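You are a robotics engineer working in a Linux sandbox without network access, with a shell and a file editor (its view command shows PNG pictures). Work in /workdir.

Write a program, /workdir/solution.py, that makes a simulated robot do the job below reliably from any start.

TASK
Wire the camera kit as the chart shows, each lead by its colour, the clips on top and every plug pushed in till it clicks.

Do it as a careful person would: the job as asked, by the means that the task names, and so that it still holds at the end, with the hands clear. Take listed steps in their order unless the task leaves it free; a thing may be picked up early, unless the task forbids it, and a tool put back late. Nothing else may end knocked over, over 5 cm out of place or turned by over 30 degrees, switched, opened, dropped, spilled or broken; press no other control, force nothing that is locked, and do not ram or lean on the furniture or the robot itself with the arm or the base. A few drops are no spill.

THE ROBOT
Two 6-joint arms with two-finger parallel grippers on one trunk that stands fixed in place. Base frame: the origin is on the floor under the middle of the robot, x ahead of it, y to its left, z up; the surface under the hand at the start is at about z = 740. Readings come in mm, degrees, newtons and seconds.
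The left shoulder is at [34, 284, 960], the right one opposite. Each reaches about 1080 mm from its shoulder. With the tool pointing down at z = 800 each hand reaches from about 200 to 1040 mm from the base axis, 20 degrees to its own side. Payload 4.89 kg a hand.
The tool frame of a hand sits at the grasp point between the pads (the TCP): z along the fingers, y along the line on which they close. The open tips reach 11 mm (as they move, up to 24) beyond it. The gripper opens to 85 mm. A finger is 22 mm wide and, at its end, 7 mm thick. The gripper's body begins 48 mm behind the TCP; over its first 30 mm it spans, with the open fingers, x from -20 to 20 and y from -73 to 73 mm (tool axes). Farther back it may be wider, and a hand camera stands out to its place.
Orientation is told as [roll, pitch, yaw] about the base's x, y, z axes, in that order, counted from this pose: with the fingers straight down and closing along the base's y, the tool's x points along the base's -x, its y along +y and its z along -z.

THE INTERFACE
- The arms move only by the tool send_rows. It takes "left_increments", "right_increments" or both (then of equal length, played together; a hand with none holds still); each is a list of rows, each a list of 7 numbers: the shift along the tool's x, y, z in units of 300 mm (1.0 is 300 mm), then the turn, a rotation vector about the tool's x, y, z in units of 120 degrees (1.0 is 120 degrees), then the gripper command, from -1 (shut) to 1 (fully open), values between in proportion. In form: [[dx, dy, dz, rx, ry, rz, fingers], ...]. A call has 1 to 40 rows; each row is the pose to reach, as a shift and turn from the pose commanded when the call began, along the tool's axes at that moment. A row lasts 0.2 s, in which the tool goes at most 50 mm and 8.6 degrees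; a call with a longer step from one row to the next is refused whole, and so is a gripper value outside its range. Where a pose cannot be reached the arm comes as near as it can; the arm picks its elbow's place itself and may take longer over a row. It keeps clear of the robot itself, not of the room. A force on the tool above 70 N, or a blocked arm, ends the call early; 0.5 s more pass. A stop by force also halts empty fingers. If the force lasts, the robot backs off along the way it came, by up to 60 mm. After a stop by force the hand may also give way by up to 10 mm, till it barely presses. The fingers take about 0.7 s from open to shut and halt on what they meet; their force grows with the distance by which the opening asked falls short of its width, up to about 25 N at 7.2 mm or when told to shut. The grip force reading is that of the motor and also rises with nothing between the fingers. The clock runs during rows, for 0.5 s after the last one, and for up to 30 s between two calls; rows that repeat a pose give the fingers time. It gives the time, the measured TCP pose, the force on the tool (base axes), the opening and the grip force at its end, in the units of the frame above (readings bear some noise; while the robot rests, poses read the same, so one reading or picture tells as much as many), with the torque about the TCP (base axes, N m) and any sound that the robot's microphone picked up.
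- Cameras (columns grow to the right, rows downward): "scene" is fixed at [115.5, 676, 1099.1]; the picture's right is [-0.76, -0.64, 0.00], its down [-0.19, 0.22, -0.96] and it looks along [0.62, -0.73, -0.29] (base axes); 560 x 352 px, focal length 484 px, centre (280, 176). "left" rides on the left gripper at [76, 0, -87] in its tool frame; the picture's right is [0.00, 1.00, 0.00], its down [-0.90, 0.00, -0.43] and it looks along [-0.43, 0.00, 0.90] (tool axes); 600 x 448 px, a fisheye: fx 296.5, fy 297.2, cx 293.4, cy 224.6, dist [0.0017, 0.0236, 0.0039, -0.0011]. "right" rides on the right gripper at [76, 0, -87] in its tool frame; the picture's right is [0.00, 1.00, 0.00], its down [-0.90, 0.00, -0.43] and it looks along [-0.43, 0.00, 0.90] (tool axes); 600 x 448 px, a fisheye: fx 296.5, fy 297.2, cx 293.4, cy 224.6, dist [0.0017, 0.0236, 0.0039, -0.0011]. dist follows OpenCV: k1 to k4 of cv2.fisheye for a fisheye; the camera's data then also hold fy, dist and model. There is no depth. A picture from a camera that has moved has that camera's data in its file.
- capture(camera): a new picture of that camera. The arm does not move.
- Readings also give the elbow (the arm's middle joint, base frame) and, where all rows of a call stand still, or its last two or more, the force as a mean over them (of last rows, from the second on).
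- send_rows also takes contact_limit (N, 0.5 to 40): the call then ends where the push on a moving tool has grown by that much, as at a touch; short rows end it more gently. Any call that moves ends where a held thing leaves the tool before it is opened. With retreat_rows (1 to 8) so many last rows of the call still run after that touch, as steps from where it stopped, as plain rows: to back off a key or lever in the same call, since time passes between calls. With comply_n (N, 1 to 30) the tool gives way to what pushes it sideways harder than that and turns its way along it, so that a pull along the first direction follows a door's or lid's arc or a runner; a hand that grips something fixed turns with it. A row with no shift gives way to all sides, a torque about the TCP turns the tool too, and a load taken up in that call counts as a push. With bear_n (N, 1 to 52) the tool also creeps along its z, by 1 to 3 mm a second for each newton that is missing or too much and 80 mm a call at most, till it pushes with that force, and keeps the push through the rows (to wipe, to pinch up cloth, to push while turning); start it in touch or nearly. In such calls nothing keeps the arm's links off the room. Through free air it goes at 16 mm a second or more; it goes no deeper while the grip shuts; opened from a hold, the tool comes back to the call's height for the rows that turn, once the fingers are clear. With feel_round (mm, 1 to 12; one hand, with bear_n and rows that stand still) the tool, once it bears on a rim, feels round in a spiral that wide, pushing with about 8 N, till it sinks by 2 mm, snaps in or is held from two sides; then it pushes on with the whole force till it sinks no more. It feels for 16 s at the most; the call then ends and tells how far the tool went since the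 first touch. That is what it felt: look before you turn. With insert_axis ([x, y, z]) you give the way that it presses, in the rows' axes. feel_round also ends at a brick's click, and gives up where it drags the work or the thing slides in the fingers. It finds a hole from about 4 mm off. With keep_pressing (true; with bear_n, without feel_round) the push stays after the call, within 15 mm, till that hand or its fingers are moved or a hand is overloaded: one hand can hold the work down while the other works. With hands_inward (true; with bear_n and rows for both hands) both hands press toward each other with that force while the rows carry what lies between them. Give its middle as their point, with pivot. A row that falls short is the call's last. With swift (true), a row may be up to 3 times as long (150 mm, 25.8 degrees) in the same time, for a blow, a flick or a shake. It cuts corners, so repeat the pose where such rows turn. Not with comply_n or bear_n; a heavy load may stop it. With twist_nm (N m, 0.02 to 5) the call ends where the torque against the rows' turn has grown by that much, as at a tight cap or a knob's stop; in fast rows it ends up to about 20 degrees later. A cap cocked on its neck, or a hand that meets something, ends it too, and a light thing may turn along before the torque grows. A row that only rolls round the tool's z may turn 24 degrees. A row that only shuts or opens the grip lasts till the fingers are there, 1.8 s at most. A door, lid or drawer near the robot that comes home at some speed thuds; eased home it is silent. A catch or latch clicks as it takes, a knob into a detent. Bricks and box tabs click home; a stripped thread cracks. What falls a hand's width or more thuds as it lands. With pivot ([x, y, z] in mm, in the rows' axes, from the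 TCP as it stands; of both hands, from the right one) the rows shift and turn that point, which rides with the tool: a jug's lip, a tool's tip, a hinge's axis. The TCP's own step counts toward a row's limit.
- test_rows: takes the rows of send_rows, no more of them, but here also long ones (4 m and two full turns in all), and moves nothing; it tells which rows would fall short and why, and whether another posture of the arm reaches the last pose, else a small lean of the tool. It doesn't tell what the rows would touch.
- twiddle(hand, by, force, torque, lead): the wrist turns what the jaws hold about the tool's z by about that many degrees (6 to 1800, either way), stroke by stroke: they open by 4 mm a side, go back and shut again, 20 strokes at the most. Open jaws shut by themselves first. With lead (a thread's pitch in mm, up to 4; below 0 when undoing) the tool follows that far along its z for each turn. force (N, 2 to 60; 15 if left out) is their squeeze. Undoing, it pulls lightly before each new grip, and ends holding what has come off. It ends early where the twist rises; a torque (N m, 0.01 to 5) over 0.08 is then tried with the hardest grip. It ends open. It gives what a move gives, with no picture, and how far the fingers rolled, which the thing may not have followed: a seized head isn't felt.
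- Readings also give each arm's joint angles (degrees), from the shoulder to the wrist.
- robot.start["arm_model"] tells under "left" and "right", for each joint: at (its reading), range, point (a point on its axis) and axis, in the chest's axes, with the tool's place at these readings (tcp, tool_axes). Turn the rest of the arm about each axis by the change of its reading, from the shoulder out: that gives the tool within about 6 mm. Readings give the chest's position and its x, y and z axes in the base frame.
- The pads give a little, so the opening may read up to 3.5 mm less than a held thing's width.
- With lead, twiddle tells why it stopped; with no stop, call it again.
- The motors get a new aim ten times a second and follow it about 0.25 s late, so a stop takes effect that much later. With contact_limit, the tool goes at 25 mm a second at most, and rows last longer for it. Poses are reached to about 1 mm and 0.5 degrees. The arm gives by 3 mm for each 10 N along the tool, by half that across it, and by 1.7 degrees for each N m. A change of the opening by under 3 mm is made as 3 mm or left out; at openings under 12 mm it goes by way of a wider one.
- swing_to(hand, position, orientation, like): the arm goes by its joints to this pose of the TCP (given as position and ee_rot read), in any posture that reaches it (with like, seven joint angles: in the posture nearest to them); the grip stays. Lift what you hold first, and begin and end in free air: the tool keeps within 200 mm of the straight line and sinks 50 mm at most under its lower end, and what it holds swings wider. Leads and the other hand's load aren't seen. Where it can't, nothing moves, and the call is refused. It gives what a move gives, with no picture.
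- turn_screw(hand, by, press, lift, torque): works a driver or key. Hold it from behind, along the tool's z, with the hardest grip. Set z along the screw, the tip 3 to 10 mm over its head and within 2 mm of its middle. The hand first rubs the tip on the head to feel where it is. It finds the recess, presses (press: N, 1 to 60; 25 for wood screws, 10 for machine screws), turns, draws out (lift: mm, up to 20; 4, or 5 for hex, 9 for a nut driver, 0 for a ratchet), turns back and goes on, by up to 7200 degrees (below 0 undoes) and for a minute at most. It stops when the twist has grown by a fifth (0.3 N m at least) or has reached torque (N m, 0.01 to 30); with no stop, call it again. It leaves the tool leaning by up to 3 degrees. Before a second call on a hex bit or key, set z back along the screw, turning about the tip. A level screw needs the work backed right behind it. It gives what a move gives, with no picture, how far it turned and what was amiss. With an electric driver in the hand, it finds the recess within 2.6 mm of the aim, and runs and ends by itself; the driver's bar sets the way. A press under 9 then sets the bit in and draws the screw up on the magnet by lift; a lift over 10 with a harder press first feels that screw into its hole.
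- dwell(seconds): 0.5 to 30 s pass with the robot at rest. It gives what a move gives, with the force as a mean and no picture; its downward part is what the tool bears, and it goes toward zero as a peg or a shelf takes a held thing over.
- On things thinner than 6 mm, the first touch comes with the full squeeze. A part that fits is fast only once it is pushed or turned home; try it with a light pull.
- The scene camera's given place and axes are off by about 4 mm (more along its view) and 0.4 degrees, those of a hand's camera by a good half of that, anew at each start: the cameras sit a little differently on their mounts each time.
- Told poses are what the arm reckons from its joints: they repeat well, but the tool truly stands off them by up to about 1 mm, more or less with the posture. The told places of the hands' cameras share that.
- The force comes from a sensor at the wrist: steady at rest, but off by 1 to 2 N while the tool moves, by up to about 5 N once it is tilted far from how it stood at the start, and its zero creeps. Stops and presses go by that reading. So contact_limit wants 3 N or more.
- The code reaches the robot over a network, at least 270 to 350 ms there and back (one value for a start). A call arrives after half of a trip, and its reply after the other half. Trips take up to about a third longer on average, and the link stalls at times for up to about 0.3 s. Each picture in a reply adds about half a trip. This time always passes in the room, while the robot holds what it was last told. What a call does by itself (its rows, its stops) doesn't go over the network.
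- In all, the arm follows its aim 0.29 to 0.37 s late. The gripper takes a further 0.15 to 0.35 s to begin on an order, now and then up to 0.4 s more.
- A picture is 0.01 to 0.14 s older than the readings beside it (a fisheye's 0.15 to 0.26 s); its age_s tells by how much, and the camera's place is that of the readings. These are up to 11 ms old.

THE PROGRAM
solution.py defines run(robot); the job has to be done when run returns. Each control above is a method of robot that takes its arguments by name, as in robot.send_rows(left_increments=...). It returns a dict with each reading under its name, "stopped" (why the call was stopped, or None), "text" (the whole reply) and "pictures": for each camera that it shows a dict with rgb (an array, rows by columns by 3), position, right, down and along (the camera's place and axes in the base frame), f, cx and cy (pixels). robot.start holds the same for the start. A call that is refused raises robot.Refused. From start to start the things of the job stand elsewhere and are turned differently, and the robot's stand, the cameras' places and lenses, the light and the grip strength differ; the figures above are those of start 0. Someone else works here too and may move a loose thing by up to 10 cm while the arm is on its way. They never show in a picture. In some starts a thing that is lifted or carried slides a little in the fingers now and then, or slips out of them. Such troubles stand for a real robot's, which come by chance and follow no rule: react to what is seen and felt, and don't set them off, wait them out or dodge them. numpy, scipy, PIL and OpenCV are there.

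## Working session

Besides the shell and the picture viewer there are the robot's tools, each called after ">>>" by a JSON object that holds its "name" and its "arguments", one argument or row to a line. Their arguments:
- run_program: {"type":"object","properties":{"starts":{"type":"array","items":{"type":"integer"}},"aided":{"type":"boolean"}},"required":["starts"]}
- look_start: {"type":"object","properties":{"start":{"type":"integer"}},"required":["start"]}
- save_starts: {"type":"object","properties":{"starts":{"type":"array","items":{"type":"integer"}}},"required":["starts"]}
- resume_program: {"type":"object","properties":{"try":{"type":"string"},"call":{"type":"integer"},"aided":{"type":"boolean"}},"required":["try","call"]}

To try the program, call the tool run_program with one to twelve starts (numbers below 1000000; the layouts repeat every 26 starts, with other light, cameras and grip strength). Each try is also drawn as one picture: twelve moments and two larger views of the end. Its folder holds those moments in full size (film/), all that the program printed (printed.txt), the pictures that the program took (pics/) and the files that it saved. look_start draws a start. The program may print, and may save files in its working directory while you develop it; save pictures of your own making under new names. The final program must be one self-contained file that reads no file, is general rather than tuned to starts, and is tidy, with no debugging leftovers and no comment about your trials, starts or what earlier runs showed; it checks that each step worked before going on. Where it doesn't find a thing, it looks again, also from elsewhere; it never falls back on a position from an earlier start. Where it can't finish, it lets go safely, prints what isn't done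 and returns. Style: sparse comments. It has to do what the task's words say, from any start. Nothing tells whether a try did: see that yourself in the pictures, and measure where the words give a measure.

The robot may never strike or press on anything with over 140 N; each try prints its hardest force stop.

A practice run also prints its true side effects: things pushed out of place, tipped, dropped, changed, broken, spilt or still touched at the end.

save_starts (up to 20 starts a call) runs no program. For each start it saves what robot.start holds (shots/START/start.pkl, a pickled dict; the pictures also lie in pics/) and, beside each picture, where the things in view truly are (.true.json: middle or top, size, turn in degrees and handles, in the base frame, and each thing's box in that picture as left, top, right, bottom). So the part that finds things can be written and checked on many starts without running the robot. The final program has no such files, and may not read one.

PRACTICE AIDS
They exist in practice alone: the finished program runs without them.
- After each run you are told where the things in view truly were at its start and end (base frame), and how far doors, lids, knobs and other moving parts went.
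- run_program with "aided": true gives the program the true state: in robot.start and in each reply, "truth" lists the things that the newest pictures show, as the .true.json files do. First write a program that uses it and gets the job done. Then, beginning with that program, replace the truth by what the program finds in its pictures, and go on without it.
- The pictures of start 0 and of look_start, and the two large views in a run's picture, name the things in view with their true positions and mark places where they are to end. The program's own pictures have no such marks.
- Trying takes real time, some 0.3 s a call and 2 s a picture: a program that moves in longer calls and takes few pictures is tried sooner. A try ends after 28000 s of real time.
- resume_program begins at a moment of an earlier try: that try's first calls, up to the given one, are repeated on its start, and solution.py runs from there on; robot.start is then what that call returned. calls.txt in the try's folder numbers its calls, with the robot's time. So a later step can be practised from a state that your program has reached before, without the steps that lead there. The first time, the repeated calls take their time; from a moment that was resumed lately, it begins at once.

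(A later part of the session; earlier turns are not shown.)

View /workdir/v/s.png

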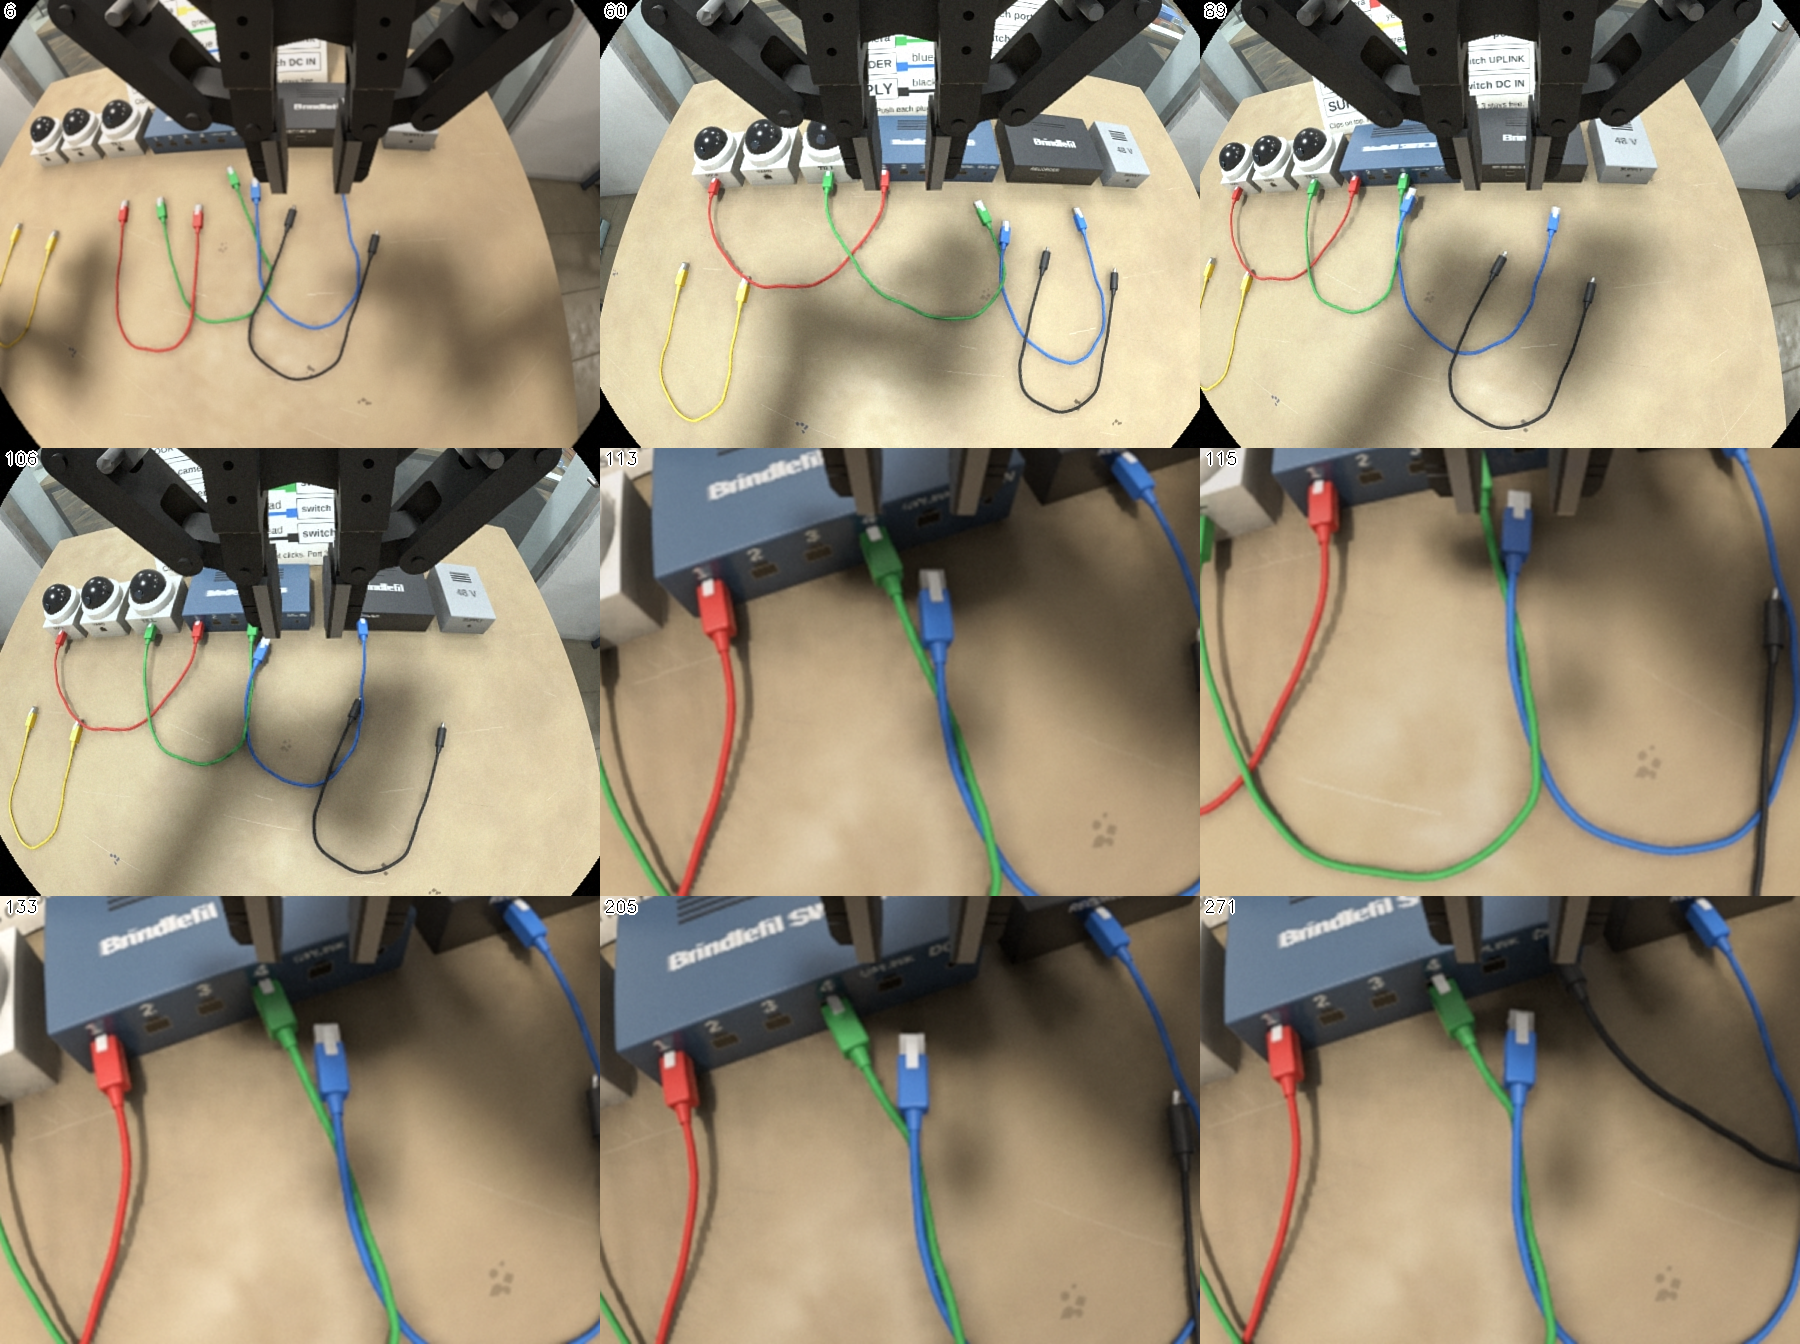

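```bash
cd /workdir && wc -l src/* && cat src/a_head.py src/b_cam.py src/c_kit.py
```

```text
   90 src/a_head.py
  119 src/b_cam.py
  122 src/c_kit.py
  200 src/d_plug.py
  103 src/e_surface.py
  181 src/f_hand.py
  581 src/g_job.py
   38 src/z_log.py
 1434 total
"""Wires the camera kit: five leads, each from its device to the switch, as on the chart.

Units are mm and degrees. The kit's axes run into the sockets, to the left and up from the table.
"""
from dataclasses import dataclass, replace
from itertools import permutations, product

import cv2
import numpy as np
from scipy.ndimage import map_coordinates
from scipy.optimize import least_squares
from scipy.spatial.transform import Rotation

# Each lead's sockets, the left one first.
CHART = {
    "red": ("DOOR", "port 1"),
    "yellow": ("YARD", "port 2"),
    "green": ("TILL", "port 4"),
    "blue": ("UPLINK", "RECORDER"),
    "black": ("DC IN", "SUPPLY"),
}

# The kit's front, counted to the left from the switch's port 1.
SOCKETS = {"DOOR": 294.0, "YARD": 190.0, "TILL": 86.0, "port 1": 0.0, "port 2": -29.0, "port 4": -87.0,
           "UPLINK": -116.3, "DC IN": -152.5, "RECORDER": -250.0, "SUPPLY": -437.5}
# Right end, left end, depth, and the front's lightness and blueness against the table.
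CASES = [(252, 336, 84, 0.0, 0.25), (148, 232, 84, 0.0, 0.25), (44, 128, 84, 0.0, 0.25),
         (-172, 20.5, 90, -0.9, 0.9), (-363, -196, 110, -1.2, 0.25), (-481, -393, 110, -0.3, 0.35)]
CASE_HEIGHT = 50.0
DOME_TOP = 100.0
SOCKET_HEIGHT = 26.0

TABLE = 740.0
# The part of the table that leads may lie on, in the kit's axes.
WORKTOP = np.array([[-500.0, -660.0], [70.0, 510.0]])
# A lead's length between the points that the fingers take.
LEAD = 435.0
CABLE = 4.4

# The point between the shut pads that takes a plug's axis, and the fingertips, in the tool frame.
PINCH = np.array([0.0, 0.0, 18.3])
TIP = 24.3
NARROW = 20.0
HOVER = 118.0
LEANS = (-5.0, -14.0)
CAMERA_AT = np.array([76.0, 0.0, -87.0])
CAMERA_AXES = np.array([[0.0, 1.0, 0.0], [-0.9026, 0.0, -0.4305], [-0.4305, 0.0, 0.9026]])
UP = np.array([0.0, 0.0, 1.0])
FINGERS_DOWN = np.diag([-1.0, 1.0, -1.0])


def orientation(yaw, lean, roll=0.0):
    return Rotation.from_euler("xyz", [roll, lean, yaw], degrees=True).as_matrix() @ FINGERS_DOWN


def heading(yaw):
    """Level unit vectors ahead and to the left."""
    c, s = np.cos(np.radians(yaw)), np.sin(np.radians(yaw))
    return np.array([c, s, 0.0]), np.array([-s, c, 0.0])


def wrap(angle, period=360.0):
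    return (angle + period / 2) % period - period / 2


def ramp(value, low, high):
    return np.clip((value - low) / (high - low), 0.0, 1.0)


def lattice(*axes):
    return np.stack(np.meshgrid(*axes, indexing="ij"), -1).astype(float)


def at_height(point, height):
    return np.array([point[0], point[1], TABLE + height])


def apart(a, b):
    """Level distance."""
    return np.linalg.norm((a - b)[..., :2], axis=-1)


def disk(size):
    return cv2.getStructuringElement(cv2.MORPH_ELLIPSE, (size, size))


def pixels(image, uv, order=1):
    return map_coordinates(image, [uv[..., 1], uv[..., 0]], order=order, mode="nearest")


class Lens:
    """A fisheye camera at a pose."""

    def __init__(self, picture, origin, axes):
        self.picture, self.origin, self.axes = picture, origin, axes

    def project(self, points):
        p = self.picture
        q = (points - self.origin) @ self.axes.T
        radius = np.hypot(q[..., 0], q[..., 1]) + 1e-9
        angle = np.arctan2(radius, q[..., 2])
        scale = angle * np.polyval([*p["dist"][::-1], 1.0], angle ** 2) / radius
        return np.stack([p["f"] * q[..., 0] * scale + p["cx"], p["fy"] * q[..., 1] * scale + p["cy"]], -1)

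    def sample(self, image, points, outside=0.0):
        uv = self.project(points).astype(np.float32)
        return cv2.remap(image, uv[..., 0], uv[..., 1], cv2.INTER_LINEAR, borderValue=outside)

    def outline(self, points):
        return cv2.convexHull(np.clip(self.project(points), -2000, 2000).round().astype(np.int32).reshape(-1, 2))


# Edges of an open pad in the tool frame, y from its face: ends, way to the brighter side, samples.
PAD_EDGES = [((-10.9, 0, -19), (-10.9, 0, 3), (-1, 0, 0), 8), ((-5, 0, 10.8), (6, 0, 10.8), (0, 0, 1), 5),
             ((11, 2.1, -21), (11, 2.1, 6), (0, 1, 0), 8), ((11, 7.4, -21), (11, 7.4, -2), (0, -1, 0), 6),
             ((11, 3.4, -25.6), (11, 6.1, -25.6), (0, 0, 1), 4), ((10.5, 0.5, 9.6), (10.5, 1.3, 9.6), (0, 0, 1), 3)]


def locate_camera(picture, opening):
    """The camera's place in the tool frame from the open pads' edges, and how well they match (0 to 1)."""
    points, bright, along = [], [], []
    for mirror in ([1, 1, 1], [1, -1, 1]):
        for start, end, way, count in PAD_EDGES:
            points += list((np.linspace(start, end, count) + [0, opening / 2, 0]) * mirror)
            bright += [np.multiply(way, mirror)] * count
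            along += [np.subtract(end, start) * mirror] * count
    points = np.array(points)
    lens = Lens(picture, CAMERA_AT, CAMERA_AXES)
    uv = lens.project(points)
    normal = (lens.project(points + 0.01 * np.array(along)) - uv)[:, ::-1] * [-1, 1]
    normal *= np.sign(((lens.project(points + 0.1 * np.array(bright)) - uv) * normal).sum(1))[:, None]
    normal /= np.linalg.norm(normal, axis=1, keepdims=True)

    grey = cv2.GaussianBlur(picture["rgb"].astype(np.float32).mean(2), (0, 0), 0.8)
    light = np.log(grey + 15)
    span = np.arange(-8, 8.1, 0.5)
    shifts = lattice(span, span, span).reshape(-1, 1, 3)
    uv = lens.project(points - shifts)
    score = np.clip(pixels(light, uv + 1.3 * normal) - pixels(light, uv - 1.3 * normal), -0.3, 0.3).mean(1) / 0.3
    shift = shifts[score.argmax(), 0]

    steps = np.arange(-2.5, 2.51, 0.1)
    across = lens.project(points - shift)[:, None] + steps[:, None] * normal[:, None]
    rise = pixels(grey, across + 0.7 * normal[:, None], 3) - pixels(grey, across - 0.7 * normal[:, None], 3)
    edges = across[np.arange(len(points)), rise.argmax(1)]
    clear = rise.max(1) > 3
    fit = least_squares(lambda s: ((lens.project(points - s) - edges) * normal).sum(1) * clear,
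                        shift, loss="soft_l1", f_scale=0.3)
    return CAMERA_AT + fit.x, score.max()


class View(Lens):
    """A hand camera's picture, with maps of how much each pixel looks like each lead."""

    # Direction of each colour from the table's, in log(R/G) and log(B/G), and how far it has to lie.
    HUES = {"red": (12, 0.14, 0.34), "yellow": (-92, 0.08, 0.18), "green": (-158, 0.14, 0.34), "blue": (135, 0.38, 0.56)}
    NARROW_GRIPPER = np.array([(243, 236), (344, 236), (372, 284), (440, 300), (530, 448), (57, 448), (147, 300), (215, 284)])

    def __init__(self, picture, origin, axes):
        super().__init__(picture, origin, axes)
        rgb = picture["rgb"]
        logs = np.log(cv2.GaussianBlur(rgb.astype(np.float32), (0, 0), 0.7) + 8)
        self.light = np.log(cv2.GaussianBlur(rgb.astype(np.float32).mean(2), (0, 0), 0.6) + 10)
        self.pallor = np.log(rgb.min(2).astype(np.float32) + 12)
        rows, columns = np.indices(rgb.shape[:2])
        self.free = (np.hypot(columns - picture["cx"], rows - picture["cy"]) < 325).astype(np.float32)
        cv2.fillPoly(self.free, [self.NARROW_GRIPPER], 0.0)
        self.open = self.free.copy()  # dbg
        self.chroma = logs[..., [0, 2]] - logs[..., 1:2]
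        self.maps = self.unmasked = self.things = self.white = None

    def classify(self, hidden):
        """Works out the colour maps; hidden lists point sets whose outlines aren't table."""
        for points in hidden:
            cv2.fillConvexPoly(self.free, self.outline(points), 0.0)
        free = self.free > 0
        if free.sum() < 1000:
            free = np.ones_like(free)
        chroma = self.chroma - np.median(self.chroma[free], axis=0)
        plain = (free & (np.linalg.norm(chroma, axis=2) < 0.09)).astype(np.float32)
        weight = cv2.GaussianBlur(plain, (0, 0), 12) + 1e-3
        chroma -= cv2.GaussianBlur(chroma * plain[..., None], (0, 0), 12) / weight[..., None]
        weight = cv2.GaussianBlur(plain, (0, 0), 7) + 1e-4
        dark = (cv2.GaussianBlur(self.light * plain, (0, 0), 7) + 1e-4 * np.median(self.light[free])) / weight - self.light

        size = np.linalg.norm(chroma, axis=2)
        hue = np.degrees(np.arctan2(chroma[..., 1], chroma[..., 0]))
        maps = {}
        for name, (way, low, high) in self.HUES.items():
            strength = size * ramp(np.abs(wrap(hue - way)), 40, 25)
            peak = np.clip(cv2.dilate(strength, np.ones((5, 5))), 1e-3, 0.7)
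            maps[name] = ramp(strength / peak, 0.25, 0.6) * ramp(peak, low, high)
        coloured = cv2.dilate(np.max(list(maps.values()), 0), np.ones((5, 5)))
        bluish = (chroma[..., 1] - chroma[..., 0]) / np.sqrt(2)
        ridge = cv2.morphologyEx(self.light, cv2.MORPH_BLACKHAT, disk(9))
        maps["black"] = np.max([ramp(dark, 0.05, 0.3) * ramp(bluish, 0.02, 0.1), ramp(dark, 0.7, 1.0), ramp(ridge, 0.27, 0.55)], 0) * (1 - coloured)
        lead = np.max(list(maps.values()), 0)
        self.things = (np.maximum(ramp(size, 0.08, 0.18), lead) * self.free).astype(np.float32)
        # Glare and clips leave pale gaps in a plug's colour.
        pale = ramp(size, 0.06, 0.14) * (1 - lead)
        self.maps = {name: ((m + pale * cv2.morphologyEx(m * self.free, cv2.MORPH_CLOSE, disk(19))) * self.free).astype(np.float32)
                     for name, m in maps.items()}
        self.unmasked = {name: m.astype(np.float32) for name, m in maps.items()}
        self.white = (ramp(bluish, 0.03, 0.12) * ramp(size, 0.6, 0.45) * ramp(dark, 0.7, 0.35)).astype(np.float32)

    def others(self, colour):
        return np.max([m for name, m in self.maps.items() if name != colour], 0)


@dataclass(eq=False)
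class Kit:
    """The row of devices: the foot of the front under port 1, and the way into the sockets."""
    origin: np.ndarray
    yaw: float

    def place(self, local):
        return self.origin + np.asarray(local, float) @ np.array([*heading(self.yaw), UP])

    def local(self, points):
        return (points - self.origin) @ np.array([*heading(self.yaw), UP]).T

    def socket(self, name, before=0.0):
        return self.place([-before, SOCKETS[name], SOCKET_HEIGHT])

    def on_worktop(self, points, margin=0.0):
        flat = self.local(points)[..., :2]
        in_the_row = (flat[..., 0] > -margin) & (flat[..., 1] > CASES[-1][0] - 15) & (flat[..., 1] < CASES[0][1] + 15)
        return np.all((flat > WORKTOP[0] + margin) & (flat < WORKTOP[1] - margin), axis=-1) & ~in_the_row

    def encloses(self, name, plug):
        """Whether a plug's nose is within a socket."""
        ahead, left, _ = self.local(plug.at)
        return plug.fresh and ahead > -22 and abs(left - SOCKETS[name]) < 6 and abs(wrap(plug.yaw - self.yaw)) < 12

    def solids(self, plugged):
        """Boxes (low corner, high corner) in the kit's axes round the cases, domes and seated plugs."""
        boxes = [([0, right, 0], [depth, left, CASE_HEIGHT]) for right, left, depth, _, _ in CASES]
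        for right, left, depth, _, _ in CASES[:3]:
            boxes.append(([4, right + 4, CASE_HEIGHT], [depth, left - 4, 66]))
            boxes.append(([11, right + 11, CASE_HEIGHT], [depth, left - 11, DOME_TOP]))
        boxes += [([-42, SOCKETS[name] - 7, SOCKET_HEIGHT - 7], [0, SOCKETS[name] + 7, SOCKET_HEIGHT + 9]) for name in plugged]
        return np.array(boxes, float)

    def hidden(self, plugged):
        """Point sets round what hides the table."""
        sets = []
        for low, high in self.solids(plugged):
            for right in np.arange(low[1] - 2, high[1] + 2, 45):
                sets.append(self.place(lattice([low[0] - 2, high[0] + 2], [right, min(right + 46, high[1] + 2)], [low[2], high[2] + 2])))
        for right in np.arange(-700, 600, 50):
            sets.append(self.place(lattice([90, 200, 400, 1000], [right, right + 52], [0, 60])))
        return sets

    def loop(self, colour):
        """The curve that a lead will lie in once both its plugs are in."""
        first, second = (self.socket(name, 36) for name in CHART[colour])
        t = np.linspace(0, 1, 60)[:, None]
        curves = [first + (second - first) * t * t * (3 - 2 * t) - 3 * t * (1 - t) * bulge * heading(self.yaw)[0]
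                  for bulge in range(100, 260, 5)]
        return min(curves, key=lambda curve: abs(apart(curve[1:], curve[:-1]).sum() - (LEAD - 40)))


def find_kit(views):
    """Matches the row's fronts, first by their colours along the foot, then by their edges."""
    step = 2.0
    plane = lattice(np.arange(560, 1080, step), np.arange(-900, 900, step), [TABLE])[:, :, 0]
    ahead, left = np.arange(-24, 24, step), np.arange(-500, 356, step)
    pattern = np.zeros((len(ahead), len(left), 2), np.float32)
    for right_end, left_end, _, light, blue in CASES:
        pattern[np.ix_(ahead > 1, (left > right_end) & (left < left_end))] = light, 2 * blue
    pattern -= pattern.mean((0, 1))

    looks = [np.dstack([v.light, 2 * (v.chroma[..., 1] - v.chroma[..., 0])]) for v in views]
    total, weight = 0.0, 1e-9
    for view, look in zip(views, looks):
        seen = view.sample(view.free, plane) > 0.99
        flat = view.sample(look, plane)
        near = (seen / np.linalg.norm(plane - view.origin, axis=2) ** 12 * 1e32)[..., None]
        total, weight = total + near * (flat - np.median(flat[seen], axis=0)), weight + near
    match = cv2.matchTemplate((total / weight).astype(np.float32), pattern, cv2.TM_CCOEFF_NORMED)
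    i, j = np.unravel_index(np.nanargmax(match), match.shape)
    if match[i, j] < 0.6:
        return None
    rough = plane[i, j] - [ahead[0], left[0], 0]

    inside, outside = [], []
    for right_end, left_end, _, _, _ in CASES:
        for y in np.arange(right_end + 5, left_end - 4, 6):
            inside += [(0, y, 4)]
            outside += [(-2, y, 0)]
        for z in (5, 9, 13):
            inside += [(0, right_end + 2, z), (0, left_end - 2, z)]
            outside += [(0, right_end - 2, z), (0, left_end + 2, z)]

    def contrast(kit):
        score = 0.0
        for view, look in zip(views, looks):
            a, b = kit.place([inside]), kit.place([outside])
            near = np.abs(a[..., 1] - view.origin[1]) < 330
            change = np.linalg.norm(view.sample(look, a) - view.sample(look, b), axis=-1)
            score += (np.minimum(change, 1.5) * view.sample(view.free, a) * near).sum()
        return score

    kit = Kit(rough, 0.0)
    for size in (2.0, 0.5):
        span = size * np.arange(-3, 4)
        kit = max((Kit(kit.origin + [x, y, 0], kit.yaw + turn / 5) for x in span for y in span for turn in span[1:-1]), key=contrast)
    return kit


def find_socket(view, kit, name, expected):
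    """Where the socket's dark mouth is, and its contrast (0 to 1); the height is taken as expected."""
    ahead, left = heading(kit.yaw)
    if name in CHART["black"]:
        angles = np.linspace(0, 2 * np.pi, 24, endpoint=False)
        outward = np.outer(np.cos(angles), left) + np.outer(np.sin(angles), UP)
        rim = 3.0 * outward
    else:
        rim, outward = [], []
        for side in (1, -1):
            rim += [t * left + side * 4.4 * UP for t in np.linspace(-5, 5, 8)]
            rim += [side * 6.2 * left + t * UP for t in np.linspace(-3.3, 3.3, 6)]
            outward += [side * UP] * 8 + [side * left] * 6
    gap = 0.55 * np.array(outward)
    span = np.arange(-7, 7.1, 0.2)
    spots = expected + lattice(span, span).reshape(-1, 1, 2) @ np.array([ahead, left])
    step = pixels(view.light, view.project(spots + rim + gap)) - pixels(view.light, view.project(spots + rim - gap))
    score = np.clip(step, -0.4, 0.4).mean(1) / 0.4
    return spots[score > 0.97 * score.max(), 0].mean(0) if score.max() > 0 else expected, score.max()
```

```bash
cd /workdir && sed -n 1,420p src/g_job.py
```

```text
@dataclass
class Hold:
    """A way to take a plug or a cable; raised keeps the fingertips above cables that lie beside it."""
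    hand: Hand
    spot: np.ndarray
    yaw: float
    lean: float
    width: float = 0.0
    raised: bool = False
    clutter: float = 0.0

    def stop(self):
        return at_height(self.spot, standing(self.lean)), self.yaw, self.lean


def unwound(plug, socket):
    """The plug's yaw, counted so that turning it to its socket doesn't wind the cable."""
    outward = 50 if socket == CHART[plug.colour][0] else -50
    return outward + wrap(plug.yaw - outward)


class Job:
    def __init__(self, robot):
        self.robot = robot
        self.sounds = []
        self.hands = [Hand(robot, side, self.sounds) for side in ("left", "right")]
        self.hand = self.lead = self.kit = self.surface = None
        self.plugged = set()
        self.loose = {colour: [] for colour in CHART}
        self.setbacks = dict.fromkeys(CHART, 0)
        self.misses = []
        self.chance = np.random.default_rng(0)

    def open_sockets(self, colour):
        return [name for name in CHART[colour] if name not in self.plugged]

    def seated(self, colour):
        return [Plug(colour, self.kit.socket(name, 28), self.kit.yaw) for name in CHART[colour] if name in self.plugged]

    def other_ends(self, plug):
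        return [end for end in self.loose[plug.colour] + self.seated(plug.colour) if apart(end.at, plug.at) > 25]

    def heard(self, sound, since=0):
        return any(sound in text for text in self.sounds[since:])

    def clicked(self, since):
        return self.heard("snap", since) or self.heard("click", since)

    # Getting about

    def park(self, hand):
        rest = np.array([500.0, 520.0 * hand.sign, TABLE + 290])
        if np.linalg.norm(hand.aim[0] - rest) > 20:
            hand.travel(rest, 0, 0)

    def use(self, hand):
        for other in self.hands:
            if other is not hand:
                self.park(other)
        self.hand = hand

    def effort(self, hand, *stops):
        """How awkward some stops are for a hand; infinite where it doesn't reach."""
        stretch = max(hand.stretch(*stop) for stop in stops)
        return 3 * stretch + 0.4 * (hand is not self.hand) if stretch < 1 else np.inf

    def collides(self, place, yaw, lean, plugged):
        points = self.kit.local(place + (GRIPPER_POINTS - PINCH) @ orientation(yaw, lean).T)[:, None]
        stiff_ends = [([-58, SOCKETS[name] - 2, 15], [-42, SOCKETS[name] + 2, SOCKET_HEIGHT + 2]) for name in plugged]
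        boxes = np.array([*self.kit.solids(plugged), *stiff_ends])
        return bool(np.any(np.all((points > boxes[:, 0] - 1.5) & (points < boxes[:, 1] + 1.5), axis=2)))

    # Looking

    def survey(self):
        for x, y, height, lean in ((645, 40, 275, -22), (605, -60, 305, -30), (620, 140, 245, -12)):
            move_together(self.robot, {hand: [(at_height([x, y + 230 * hand.sign], height), 0, lean)] for hand in self.hands})
            views = [hand.look() for hand in self.hands]
            self.kit = find_kit(views)
            if self.kit:
                self.surface = Surface(self.kit)
                move_together(self.robot, {hand: [(self.kit.place([-250, 190 * hand.sign - 70, 285]), self.kit.yaw, 0)] for hand in self.hands})
                for view in views + [hand.look() for hand in self.hands]:
                    self.note(view)
                return True
        return False

    def note(self, view):
        """Brings the surface and the loose plugs up to date with a view."""
        def in_plain_sight(plug):
            around = plug.at + lattice([-25, 0, 25], [-25, 0, 25], [0])[:, :, 0]
            return view.sample(view.free, around).min() > 0.9 and apart(plug.at, view.origin) < 0.9 * (view.origin[2] - TABLE)

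        view.classify(self.kit.hidden(self.plugged))
        self.surface.update(view, self.plugged)
        for colour in CHART:
            wanted = len(self.open_sockets(colour))
            found = find_plugs(view, colour, self.kit) if wanted else []
            earlier = [plug for plug in self.loose[colour] if not in_plain_sight(plug)]
            kept = []
            for plug in sorted(found + earlier, key=lambda p: p.range / 1500 - p.score - 0.25 * p.fresh):
                if all(apart(plug.at, other.at) > 25 or (plug in found) == (other in found) for other in kept):
                    kept.append(plug)
            self.loose[colour] = kept[:wanted]

    def disturbed(self, colour):
        self.surface.moved(colour)
        for plugs in self.loose.values():
            for plug in plugs:
                plug.fresh = False

    def look_over(self, ahead, left):
        """A wide view round a place given in the kit's axes."""
        stop = self.kit.place([ahead, left, 285]), self.kit.yaw, 0
        self.use(min(self.hands, key=lambda hand: self.effort(hand, stop)))
        self.hand.travel(*stop)
        self.note(self.hand.look())

    def hover(self, hold):
        """A close view from above a hold."""
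        self.use(hold.hand)
        self.hand.travel(at_height(hold.spot + 10 * heading(hold.yaw)[0], HOVER), hold.yaw, hold.lean)
        self.note(self.hand.look())

    def viewpoint(self, spot, yaw):
        """A hold to look at a spot from, along a heading if a hand reaches that."""
        holds = [Hold(hand, spot, angle, LEANS[0]) for angle in (yaw, wrap(yaw, 180), self.kit.yaw) for hand in self.hands]
        return min(holds, key=lambda hold: min(self.effort(hold.hand, hold.stop()), 9 + hold.hand.stretch(*hold.stop())) + 0.5 * (hold.yaw != yaw))

    def trace(self, end):
        return self.surface.trace(end.colour, end.at - 20 * heading(end.yaw)[0], end.yaw + 180)

    def in_the_way(self, plug):
        """The other leads, and the far part of the plug's own."""
        return self.surface.obstacles(all_but(plug.colour), [self.trace(end)[0][:55] for end in self.other_ends(plug)])

    def locate(self, colour):
        """A lead's loose plugs as they lie now; one that isn't seen is put, with no score, where the cable ends."""
        def seen():
            return [plug for plug in self.loose[colour] if plug.fresh]

        wanted = len(self.open_sockets(colour))
        hints = [end.at for end in self.loose[colour] + self.seated(colour)] or [self.kit.socket(name, 120) for name in CHART[colour]]
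        x, y, _ = self.kit.local(np.mean(hints, 0))
        for ahead, left in ((np.clip(x - 60, -300, -180), y), (-150, y + 170), (-150, y - 170), (-290, 200), (-290, -330)):
            self.look_over(ahead, np.clip(left, -500, 380))
            known = seen() + self.seated(colour)
            if len(known) == 1:
                spots, yaws = self.trace(known[0])
                guess = Plug(colour, spots[-1] + 20 * heading(yaws[-1])[0], wrap(yaws[-1]))
                if len(spots) > 55 and self.kit.on_worktop(guess.at):
                    self.hover(self.viewpoint(guess.at, self.kit.yaw))
                    return (seen() + [guess])[:wanted]
            if len(known) == 2:
                return seen()
        return (seen() + [guess])[:wanted] if len(known) == 1 else []

    def close_look(self, plug, socket):
        """The plug as seen from right above it; None if it is no longer there."""
        for _ in range(3):
            self.hover(self.hold_on(plug, socket) or self.viewpoint(plug.at, unwound(plug, socket)))
            near = [p for p in self.loose[plug.colour] if p.fresh and p.range < 300 and apart(p.at, plug.at) < 60]
            if not near:
                return None
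            last, plug = plug, min(near, key=lambda p: apart(p.at, plug.at))
            if apart(plug.at, last.at) < 20 and abs(wrap(plug.yaw - last.yaw)) < 30:
                break
        return plug

    # Choosing

    def next_lead(self):
        """The first of the order in which the leads get least in each other's way."""
        left = [colour for colour in CHART if self.open_sockets(colour)]
        traces = {colour: [self.trace(plug)[0] for plug in self.loose[colour]] for colour in left}
        if_later, if_earlier = {}, {}
        for other in CHART:
            loop, obstacles = self.kit.loop(other), self.surface.obstacles([other])
            for colour in set(left) - {other}:
                plugs = self.loose[colour]
                if_later[other, colour] = 0.6 * sum(self.surface.clutter(obstacles, p.at, p.yaw, 14, 28).sum() > 15 for p in plugs)
                if_later[other, colour] += 0.5 * any(self.surface.covers(obstacles, colour, spots) for spots in traces[colour])
                gaps = np.array([apart(loop, p.at).min() for p in plugs])
                hemmed_in = np.array([self.kit.local(p.at)[0] > -90 for p in plugs])
                if_earlier[other, colour] = np.sum(0.5 * ramp(gaps, 45, 18) * (1 + hemmed_in) + 0.15 * ramp(gaps, 120, 20))

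        def trouble(order):
            total = 0.25 * max(0, self.setbacks[order[0]] - 2) - 1.5 * bool(self.seated(order[0])) - 0.5 * (order[0] == self.lead)
            for i, colour in enumerate(order):
                total += (1 - 0.03 * i) * sum((if_earlier if other in order[:i] else if_later)[other, colour] for other in all_but(colour))
            return total

        print("order", min(permutations(left), key=trouble), {k: round(float(v), 1) for k, v in if_later.items() if v > 0})  # dbg
        return min(permutations(left), key=trouble)[0]

    def next_end(self, colour, plugs):
        """The plug to do first and its socket, paired so that the cable needn't cross itself."""
        sockets = self.open_sockets(colour)
        if len(plugs) < 2:
            return plugs[0], sockets[0]
        turns = [np.diff(self.trace(plug)[1]).sum() if plug.score else 0 for plug in plugs]
        winding = turns[0] - turns[1]
        if (winding if abs(winding) > 120 else self.kit.local(plugs[0].at)[1] - self.kit.local(plugs[1].at)[1]) < 0:
            plugs = plugs[::-1]

        def trouble(first):
            """How hard a plug is to take, and how much the other one is crossed or dragged if it goes first."""
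            socket, other = self.kit.socket(sockets[first], 36), plugs[1 - first].at
            beside = (self.kit.local(socket)[1] - self.kit.local(other)[1]) * (1 - 2 * first)
            hold = self.hold_on(plugs[first], sockets[first])
            upset = 0.03 * max(0, 70 - beside) + 0.007 * max(0, apart(socket, other) - 250)
            print("   ", sockets[first], self.kit.local(plugs[first].at)[:2].round(), round(plugs[first].yaw), round(plugs[first].score, 2), hold and bool(hold.raised), "upset", round(upset, 2))  # dbg
            return (0.5 * hold.raised if hold else 1.5) + upset + self.chance.uniform(0, 0.3 * self.setbacks[colour])

        first = min((0, 1), key=trouble)
        return plugs[first], sockets[first]

    def tolerance(self, colour):
        """The clutter put up with at a hold; it grows while a lead makes no headway."""
        return 12 + 10 * max(0, self.setbacks[colour] - 3)

    def hold_on(self, plug, socket):
        """The best hold to take a plug to its socket with; None if it can't be taken as it lies."""
        if not plug.score or any(apart(plug.at, missed) < 8 for missed in self.misses):
            return None
        shape, yaw = shape_of(plug.colour), unwound(plug, socket)
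        obstacles = self.in_the_way(plug)
        options = [(np.inf, None)]
        for back in (0, 3, 6):
            spot, width = plug.at - back * heading(yaw)[0], 2 * shape.half_width
            barred, cables = self.surface.clutter(obstacles, spot, yaw, width, shape.tip + back, plug.range < 300)
            for hand, lean in product(self.hands, LEANS):
                hold = Hold(hand, spot, yaw, lean, width, cables > 10)
                if barred < self.tolerance(plug.colour) and not self.collides(*hold.stop(), self.plugged):
                    effort = self.effort(hand, hold.stop(), (self.kit.socket(socket, 12 + back), self.kit.yaw, lean))
                    options.append((barred / 10 + min(cables, 20) / 15 + back / 8 - lean / 8 + effort, hold))
        return min(options, key=lambda option: option[0])[1]

    def place_costs(self, plug, socket, yaw):
        """Places round a plug, and how badly it would lie at each with that yaw."""
        places = plug.at + lattice(*[np.arange(-240, 241, 6)] * 2, [0]).reshape(-1, 3)
        places = places[self.kit.on_worktop(places, 25) & (self.kit.local(places)[:, 0] < -58)]
        crowd = self.surface.crowd(self.in_the_way(plug))
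        cost = sum(1.5 * self.surface.sample(crowd, places + ahead * heading(yaw)[0]) for ahead in (-10, 15))
        cost += apart(places, self.kit.socket(socket, 60)) / 150 + 2 * ramp(apart(places, plug.at), 30, 15)
        return places, cost + sum(2 * ramp(apart(places, end.at), 90, 35) for end in self.other_ends(plug))

    def spots_along(self, plug):
        """Where a lead may be taken to move a plug: the way back from it, and a hold that heads toward it."""
        colour = plug.colour
        near, far = self.in_the_way(plug), self.surface.obstacles(all_but(colour))
        found = [(back, plug.at - back * heading(plug.yaw)[0], plug.yaw, 2 * shape_of(colour).half_width)
                 for back in (0, 7, 14, -8, -15, -22) if plug.score]
        for end in [plug] + self.other_ends(plug):
            spots, yaws = self.trace(end)
            for i in range(3, len(spots) - 2, 2):
                back, yaw = (20 + 5 * i, yaws[i] + 180) if end is plug else (LEAD - 20 - 5 * i, yaws[i])
                on_cable = self.surface.sample(self.surface.layers[colour], spots[i - 2:i + 3]).mean() > 0.45
                if on_cable and (0 if end is plug else 80) < back < 260:
                    found.append((back, spots[i], yaw, CABLE))
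        for back, spot, yaw, width in found:
            on_plug = width > CABLE
            barred, cables = self.surface.clutter(near if back < 80 else far, spot, yaw, width, own=on_plug and plug.range < 300)
            clutter = 2 * barred if on_plug else barred + cables
            if clutter < 55 + self.tolerance(colour):
                yield back, Hold(self.hand, spot, yaw, 0.0, width, on_plug and cables > 10, clutter)

    def plan_shift(self, plug, socket):
        """The best way to bring a plug to a free place: a hold, a slide out from under things, and the hand's goal and turn."""
        upright = np.clip(self.kit.yaw - unwound(plug, socket), -100, 100)
        costs = {turn: self.place_costs(plug, socket, plug.yaw + turn) for turn in (upright, upright / 2, 0.0)}
        options = []
        for (back, hold), turn in product(self.spots_along(plug), costs):
            places, cost = costs[turn]
            moves, lengths = places - plug.at, apart(places, plug.at)
            goals = places + Rotation.from_euler("z", turn, degrees=True).apply(hold.spot - plug.at)
            if back <= 55:
                # The plug follows the hand, but a cable that is pushed back springs out again.
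                cost = cost + lengths / (250 if hold.width > CABLE else 120) + 1.2 * ramp(-moves @ heading(plug.yaw)[0], 0, 120)
                cost += abs(upright - turn) / 60
            elif turn == 0:
                cost = cost + 1 + lengths / 120 + 20 * (moves @ (hold.spot - plug.at) < 0.8 * lengths * apart(hold.spot, plug.at))
            else:
                continue
            cost += abs(back) / 80 + 0.4 * hold.raised + max(0, hold.clutter - 12) / 15
            cost += sum(1.5 * (apart(hold.spot, missed) < 12) for missed in self.misses)
            cost += sum(20 * (apart(goals, end.at) > LEAD - back - 80) for end in self.seated(plug.colour))
            cost += self.chance.uniform(0, 0.2 * self.setbacks[plug.colour])
            options += [(cost[i], back, hold, goals[i], turn) for i in np.argsort(cost)[:60:12] if cost[i] < 20]
        for _, back, hold, goal, turn in sorted(options, key=lambda option: option[0]):
            yaws = sorted((wrap(hold.yaw), wrap(hold.yaw + 180)), key=lambda yaw: abs(yaw + turn / 2))
            for yaw, lean in product(yaws, (0, LEANS[1])):
                stops = (at_height(hold.spot, standing(lean)), yaw, lean), (at_height(goal, standing(lean)), yaw + turn, lean)
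                hand = min(self.hands, key=lambda hand: self.effort(hand, *stops))
                if self.effort(hand, *stops) < np.inf and not any(self.collides(*stop, self.plugged) for stop in stops):
                    print("  pull plan", plug.colour, self.kit.local(hold.spot)[:2].round(), round(yaw), (goal - hold.spot)[:2].round(), "back", back, "turn", round(turn), "raised", hold.raised, "clutter", round(hold.clutter), "cost", round(_, 2), len(options))  # dbg
                    return replace(hold, hand=hand, yaw=yaw, lean=lean), -np.clip(2 * back, 0, 45) * heading(hold.yaw)[0], goal, turn
        return None

    # Handling

    def take(self, hold, highest):
        """Sets the fingertips down at a hold and shuts them if they get low enough; whether they hold a thing of the right width."""
        hand, (low, yaw, lean) = self.hand, hold.stop()
        hand.opening = opening_for(hold.width)
        hand.move((at_height(low, HOVER - 25), yaw, lean), (low + 20 * UP, yaw, lean), step=28)
        touched = not hand.move((low + (CABLE + 0.6 if hold.raised else -5) * UP, yaw, lean), step=4, contact_limit=5)
        height = hand.position[2] - low[2]
        if height < highest:
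            if touched:
                hand.move((low + (height + 0.8 * (height < 5)) * UP, yaw, lean))
            hand.grip(0.0)
            print("  take", round(height, 1), hand.width)  # dbg
            if hold.width - 2.5 < hand.width < hold.width + 1.3:
                self.misses.clear()
                return True
        print("  no hold", round(height, 1), hand.width)  # dbg
        self.misses.append(hold.spot)
        hand.let_go(NARROW)
        return False

    def set_down(self):
        """Lowers what is held to the table, and lets go."""
        hand = self.hand
        hand.point = PINCH
        place, yaw, lean = hand.aim
        if hand.width > 2:
            hand.move((at_height(place, standing(lean) + 0.5), yaw, lean), step=4, contact_limit=4)
        hand.let_go(NARROW + 4)

    def carry(self, goal, yaw, lean):
        """Takes what is held over the other leads to a goal, lower if its cable is held down; False if it snags or is lost."""
        hand, width, origin = self.hand, self.hand.width, self.hand.aim[0]
        for rise in sorted({np.clip(0.6 * apart(origin, goal) - 48, 0, 90), 0}, reverse=True):
            place, first_yaw, _ = hand.aim
            start, end = self.kit.local(place), self.kit.local(goal)
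            leave, arrive = (np.array([min(point[0], -45), point[1], 48]) for point in (start, end))
            arch = [(leave + share * (arrive - leave) + rise * UP, first_yaw + share * (yaw - first_yaw)) for share in (0.1, 0.85)]
            path = [([start[0], start[1], 48], first_yaw), (leave, first_yaw), *arch, (arrive, yaw), (end, yaw)]
            stops = [(self.kit.place(point), angle, lean) for point, angle in path]
            if rise and max(hand.stretch(*stop) for stop in stops[2:4]) > 0.99:
                continue
            arrived = hand.move(*stops, step=25, contact_limit=np.clip(self.setbacks[self.lead], 6.0, 10.0))
            if hand.width < width - 2.5:
                return False
            if arrived:
                return True
            print("  snag", round(rise), hand.force, self.kit.local(hand.position).round())  # dbg
        hand.back_toward(origin, 30)
        return False

    def shift(self, plug, socket):
        """Brings a plug to lie where it can be taken, by a hold on it or on its cable."""
        plan = self.plan_shift(plug, socket)
        if not plan:
            print("  no pull")  # dbg
            self.setbacks[plug.colour] += 2
            return
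        hold, slide, goal, turn = plan
        if hold.width == CABLE or hold.hand is not self.hand:
            self.hover(hold)
        if hold.width == CABLE:
            hold.spot, hold.yaw, sure = self.surface.cable_at(plug.colour, hold.spot, hold.yaw)
            clutter = self.surface.clutter(self.surface.obstacles(all_but(plug.colour)), hold.spot, hold.yaw, CABLE).sum()
            print("  cable", self.kit.local(hold.spot)[:2].round(), round(hold.yaw), round(sure, 2), round(clutter))  # dbg
            if sure < 0.5 or clutter > hold.clutter + 1.5 * self.tolerance(plug.colour):
                self.misses.append(hold.spot)
                return
        if not self.take(hold, 14):
            return
        self.disturbed(plug.colour)
        start, yaw, lean = self.hand.aim
        if self.hand.move((start + 5 * UP, yaw, lean), (start + slide + 10 * UP, yaw, lean), step=10, contact_limit=5):
            self.carry(at_height(goal, 25), yaw + turn, lean)
        else:
            print("  pull stopped", self.hand.force)  # dbg
            self.hand.back_toward(start, 10)
        plug.at = plug.at + (self.hand.aim[0] - start) * [1, 1, 0]
        self.set_down()

    def ease(self):
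        """Takes the push off a plug."""
        ahead = heading(self.kit.yaw)[0]
        if self.hand.force @ ahead < -4:
            self.hand.shift(0.16 * (self.hand.force @ ahead) * ahead)

    def push_in(self, mouth, lean):
        """Feels the held plug's nose into the mouth and pushes it home; True at the click."""
        hand, yaw, since = self.hand, self.kit.yaw, len(self.sounds)
        ahead, left = heading(yaw)

        def depth():
            return (hand.position - mouth) @ ahead

        for attempt, (sideways, upward) in enumerate(((0, 1.1), (0, 3.4), (0, -1.3), (0, 5.6), (0, -3.6), (2.5, 1.1), (-2.5, 1.1))):
            aim = target = mouth + sideways * left + upward * UP
            for before in (10, 5) if attempt else (6,):
                hand.move((aim - before * ahead, yaw, lean), step=10)
                error = hand.aim[0] - hand.position
                aim = target + error - (error @ ahead) * ahead
            hand.move((aim - 3 * ahead, yaw, lean), (aim + 8 * ahead, yaw, lean), step=2, contact_limit=10)
            print("  in", sideways, upward, round(depth(), 1), hand.force, self.sounds[since:])  # dbg
            if depth() < 3.5:
                continue
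            for tilt in (0, -3.5, 3.5, -6):
                if tilt:
                    hand.move((aim + (depth() - 0.5) * ahead, yaw, lean + tilt))
                hand.move((aim + 21 * ahead, yaw, lean + tilt), step=2, contact_limit=24)
                print("  home", tilt, self.kit.local(hand.position - mouth + self.kit.origin).round(1), hand.force, self.sounds[since:])  # dbg
                if self.clicked(since):
                    self.ease()
                    return True
                if depth() < 6 or hand.width < 10:
                    break
            if depth() >= 6:
                break
        hand.shift(-(depth() + 20) * ahead, step=4)
        return False

    def line_up(self, colour, socket, origin, axes):
```

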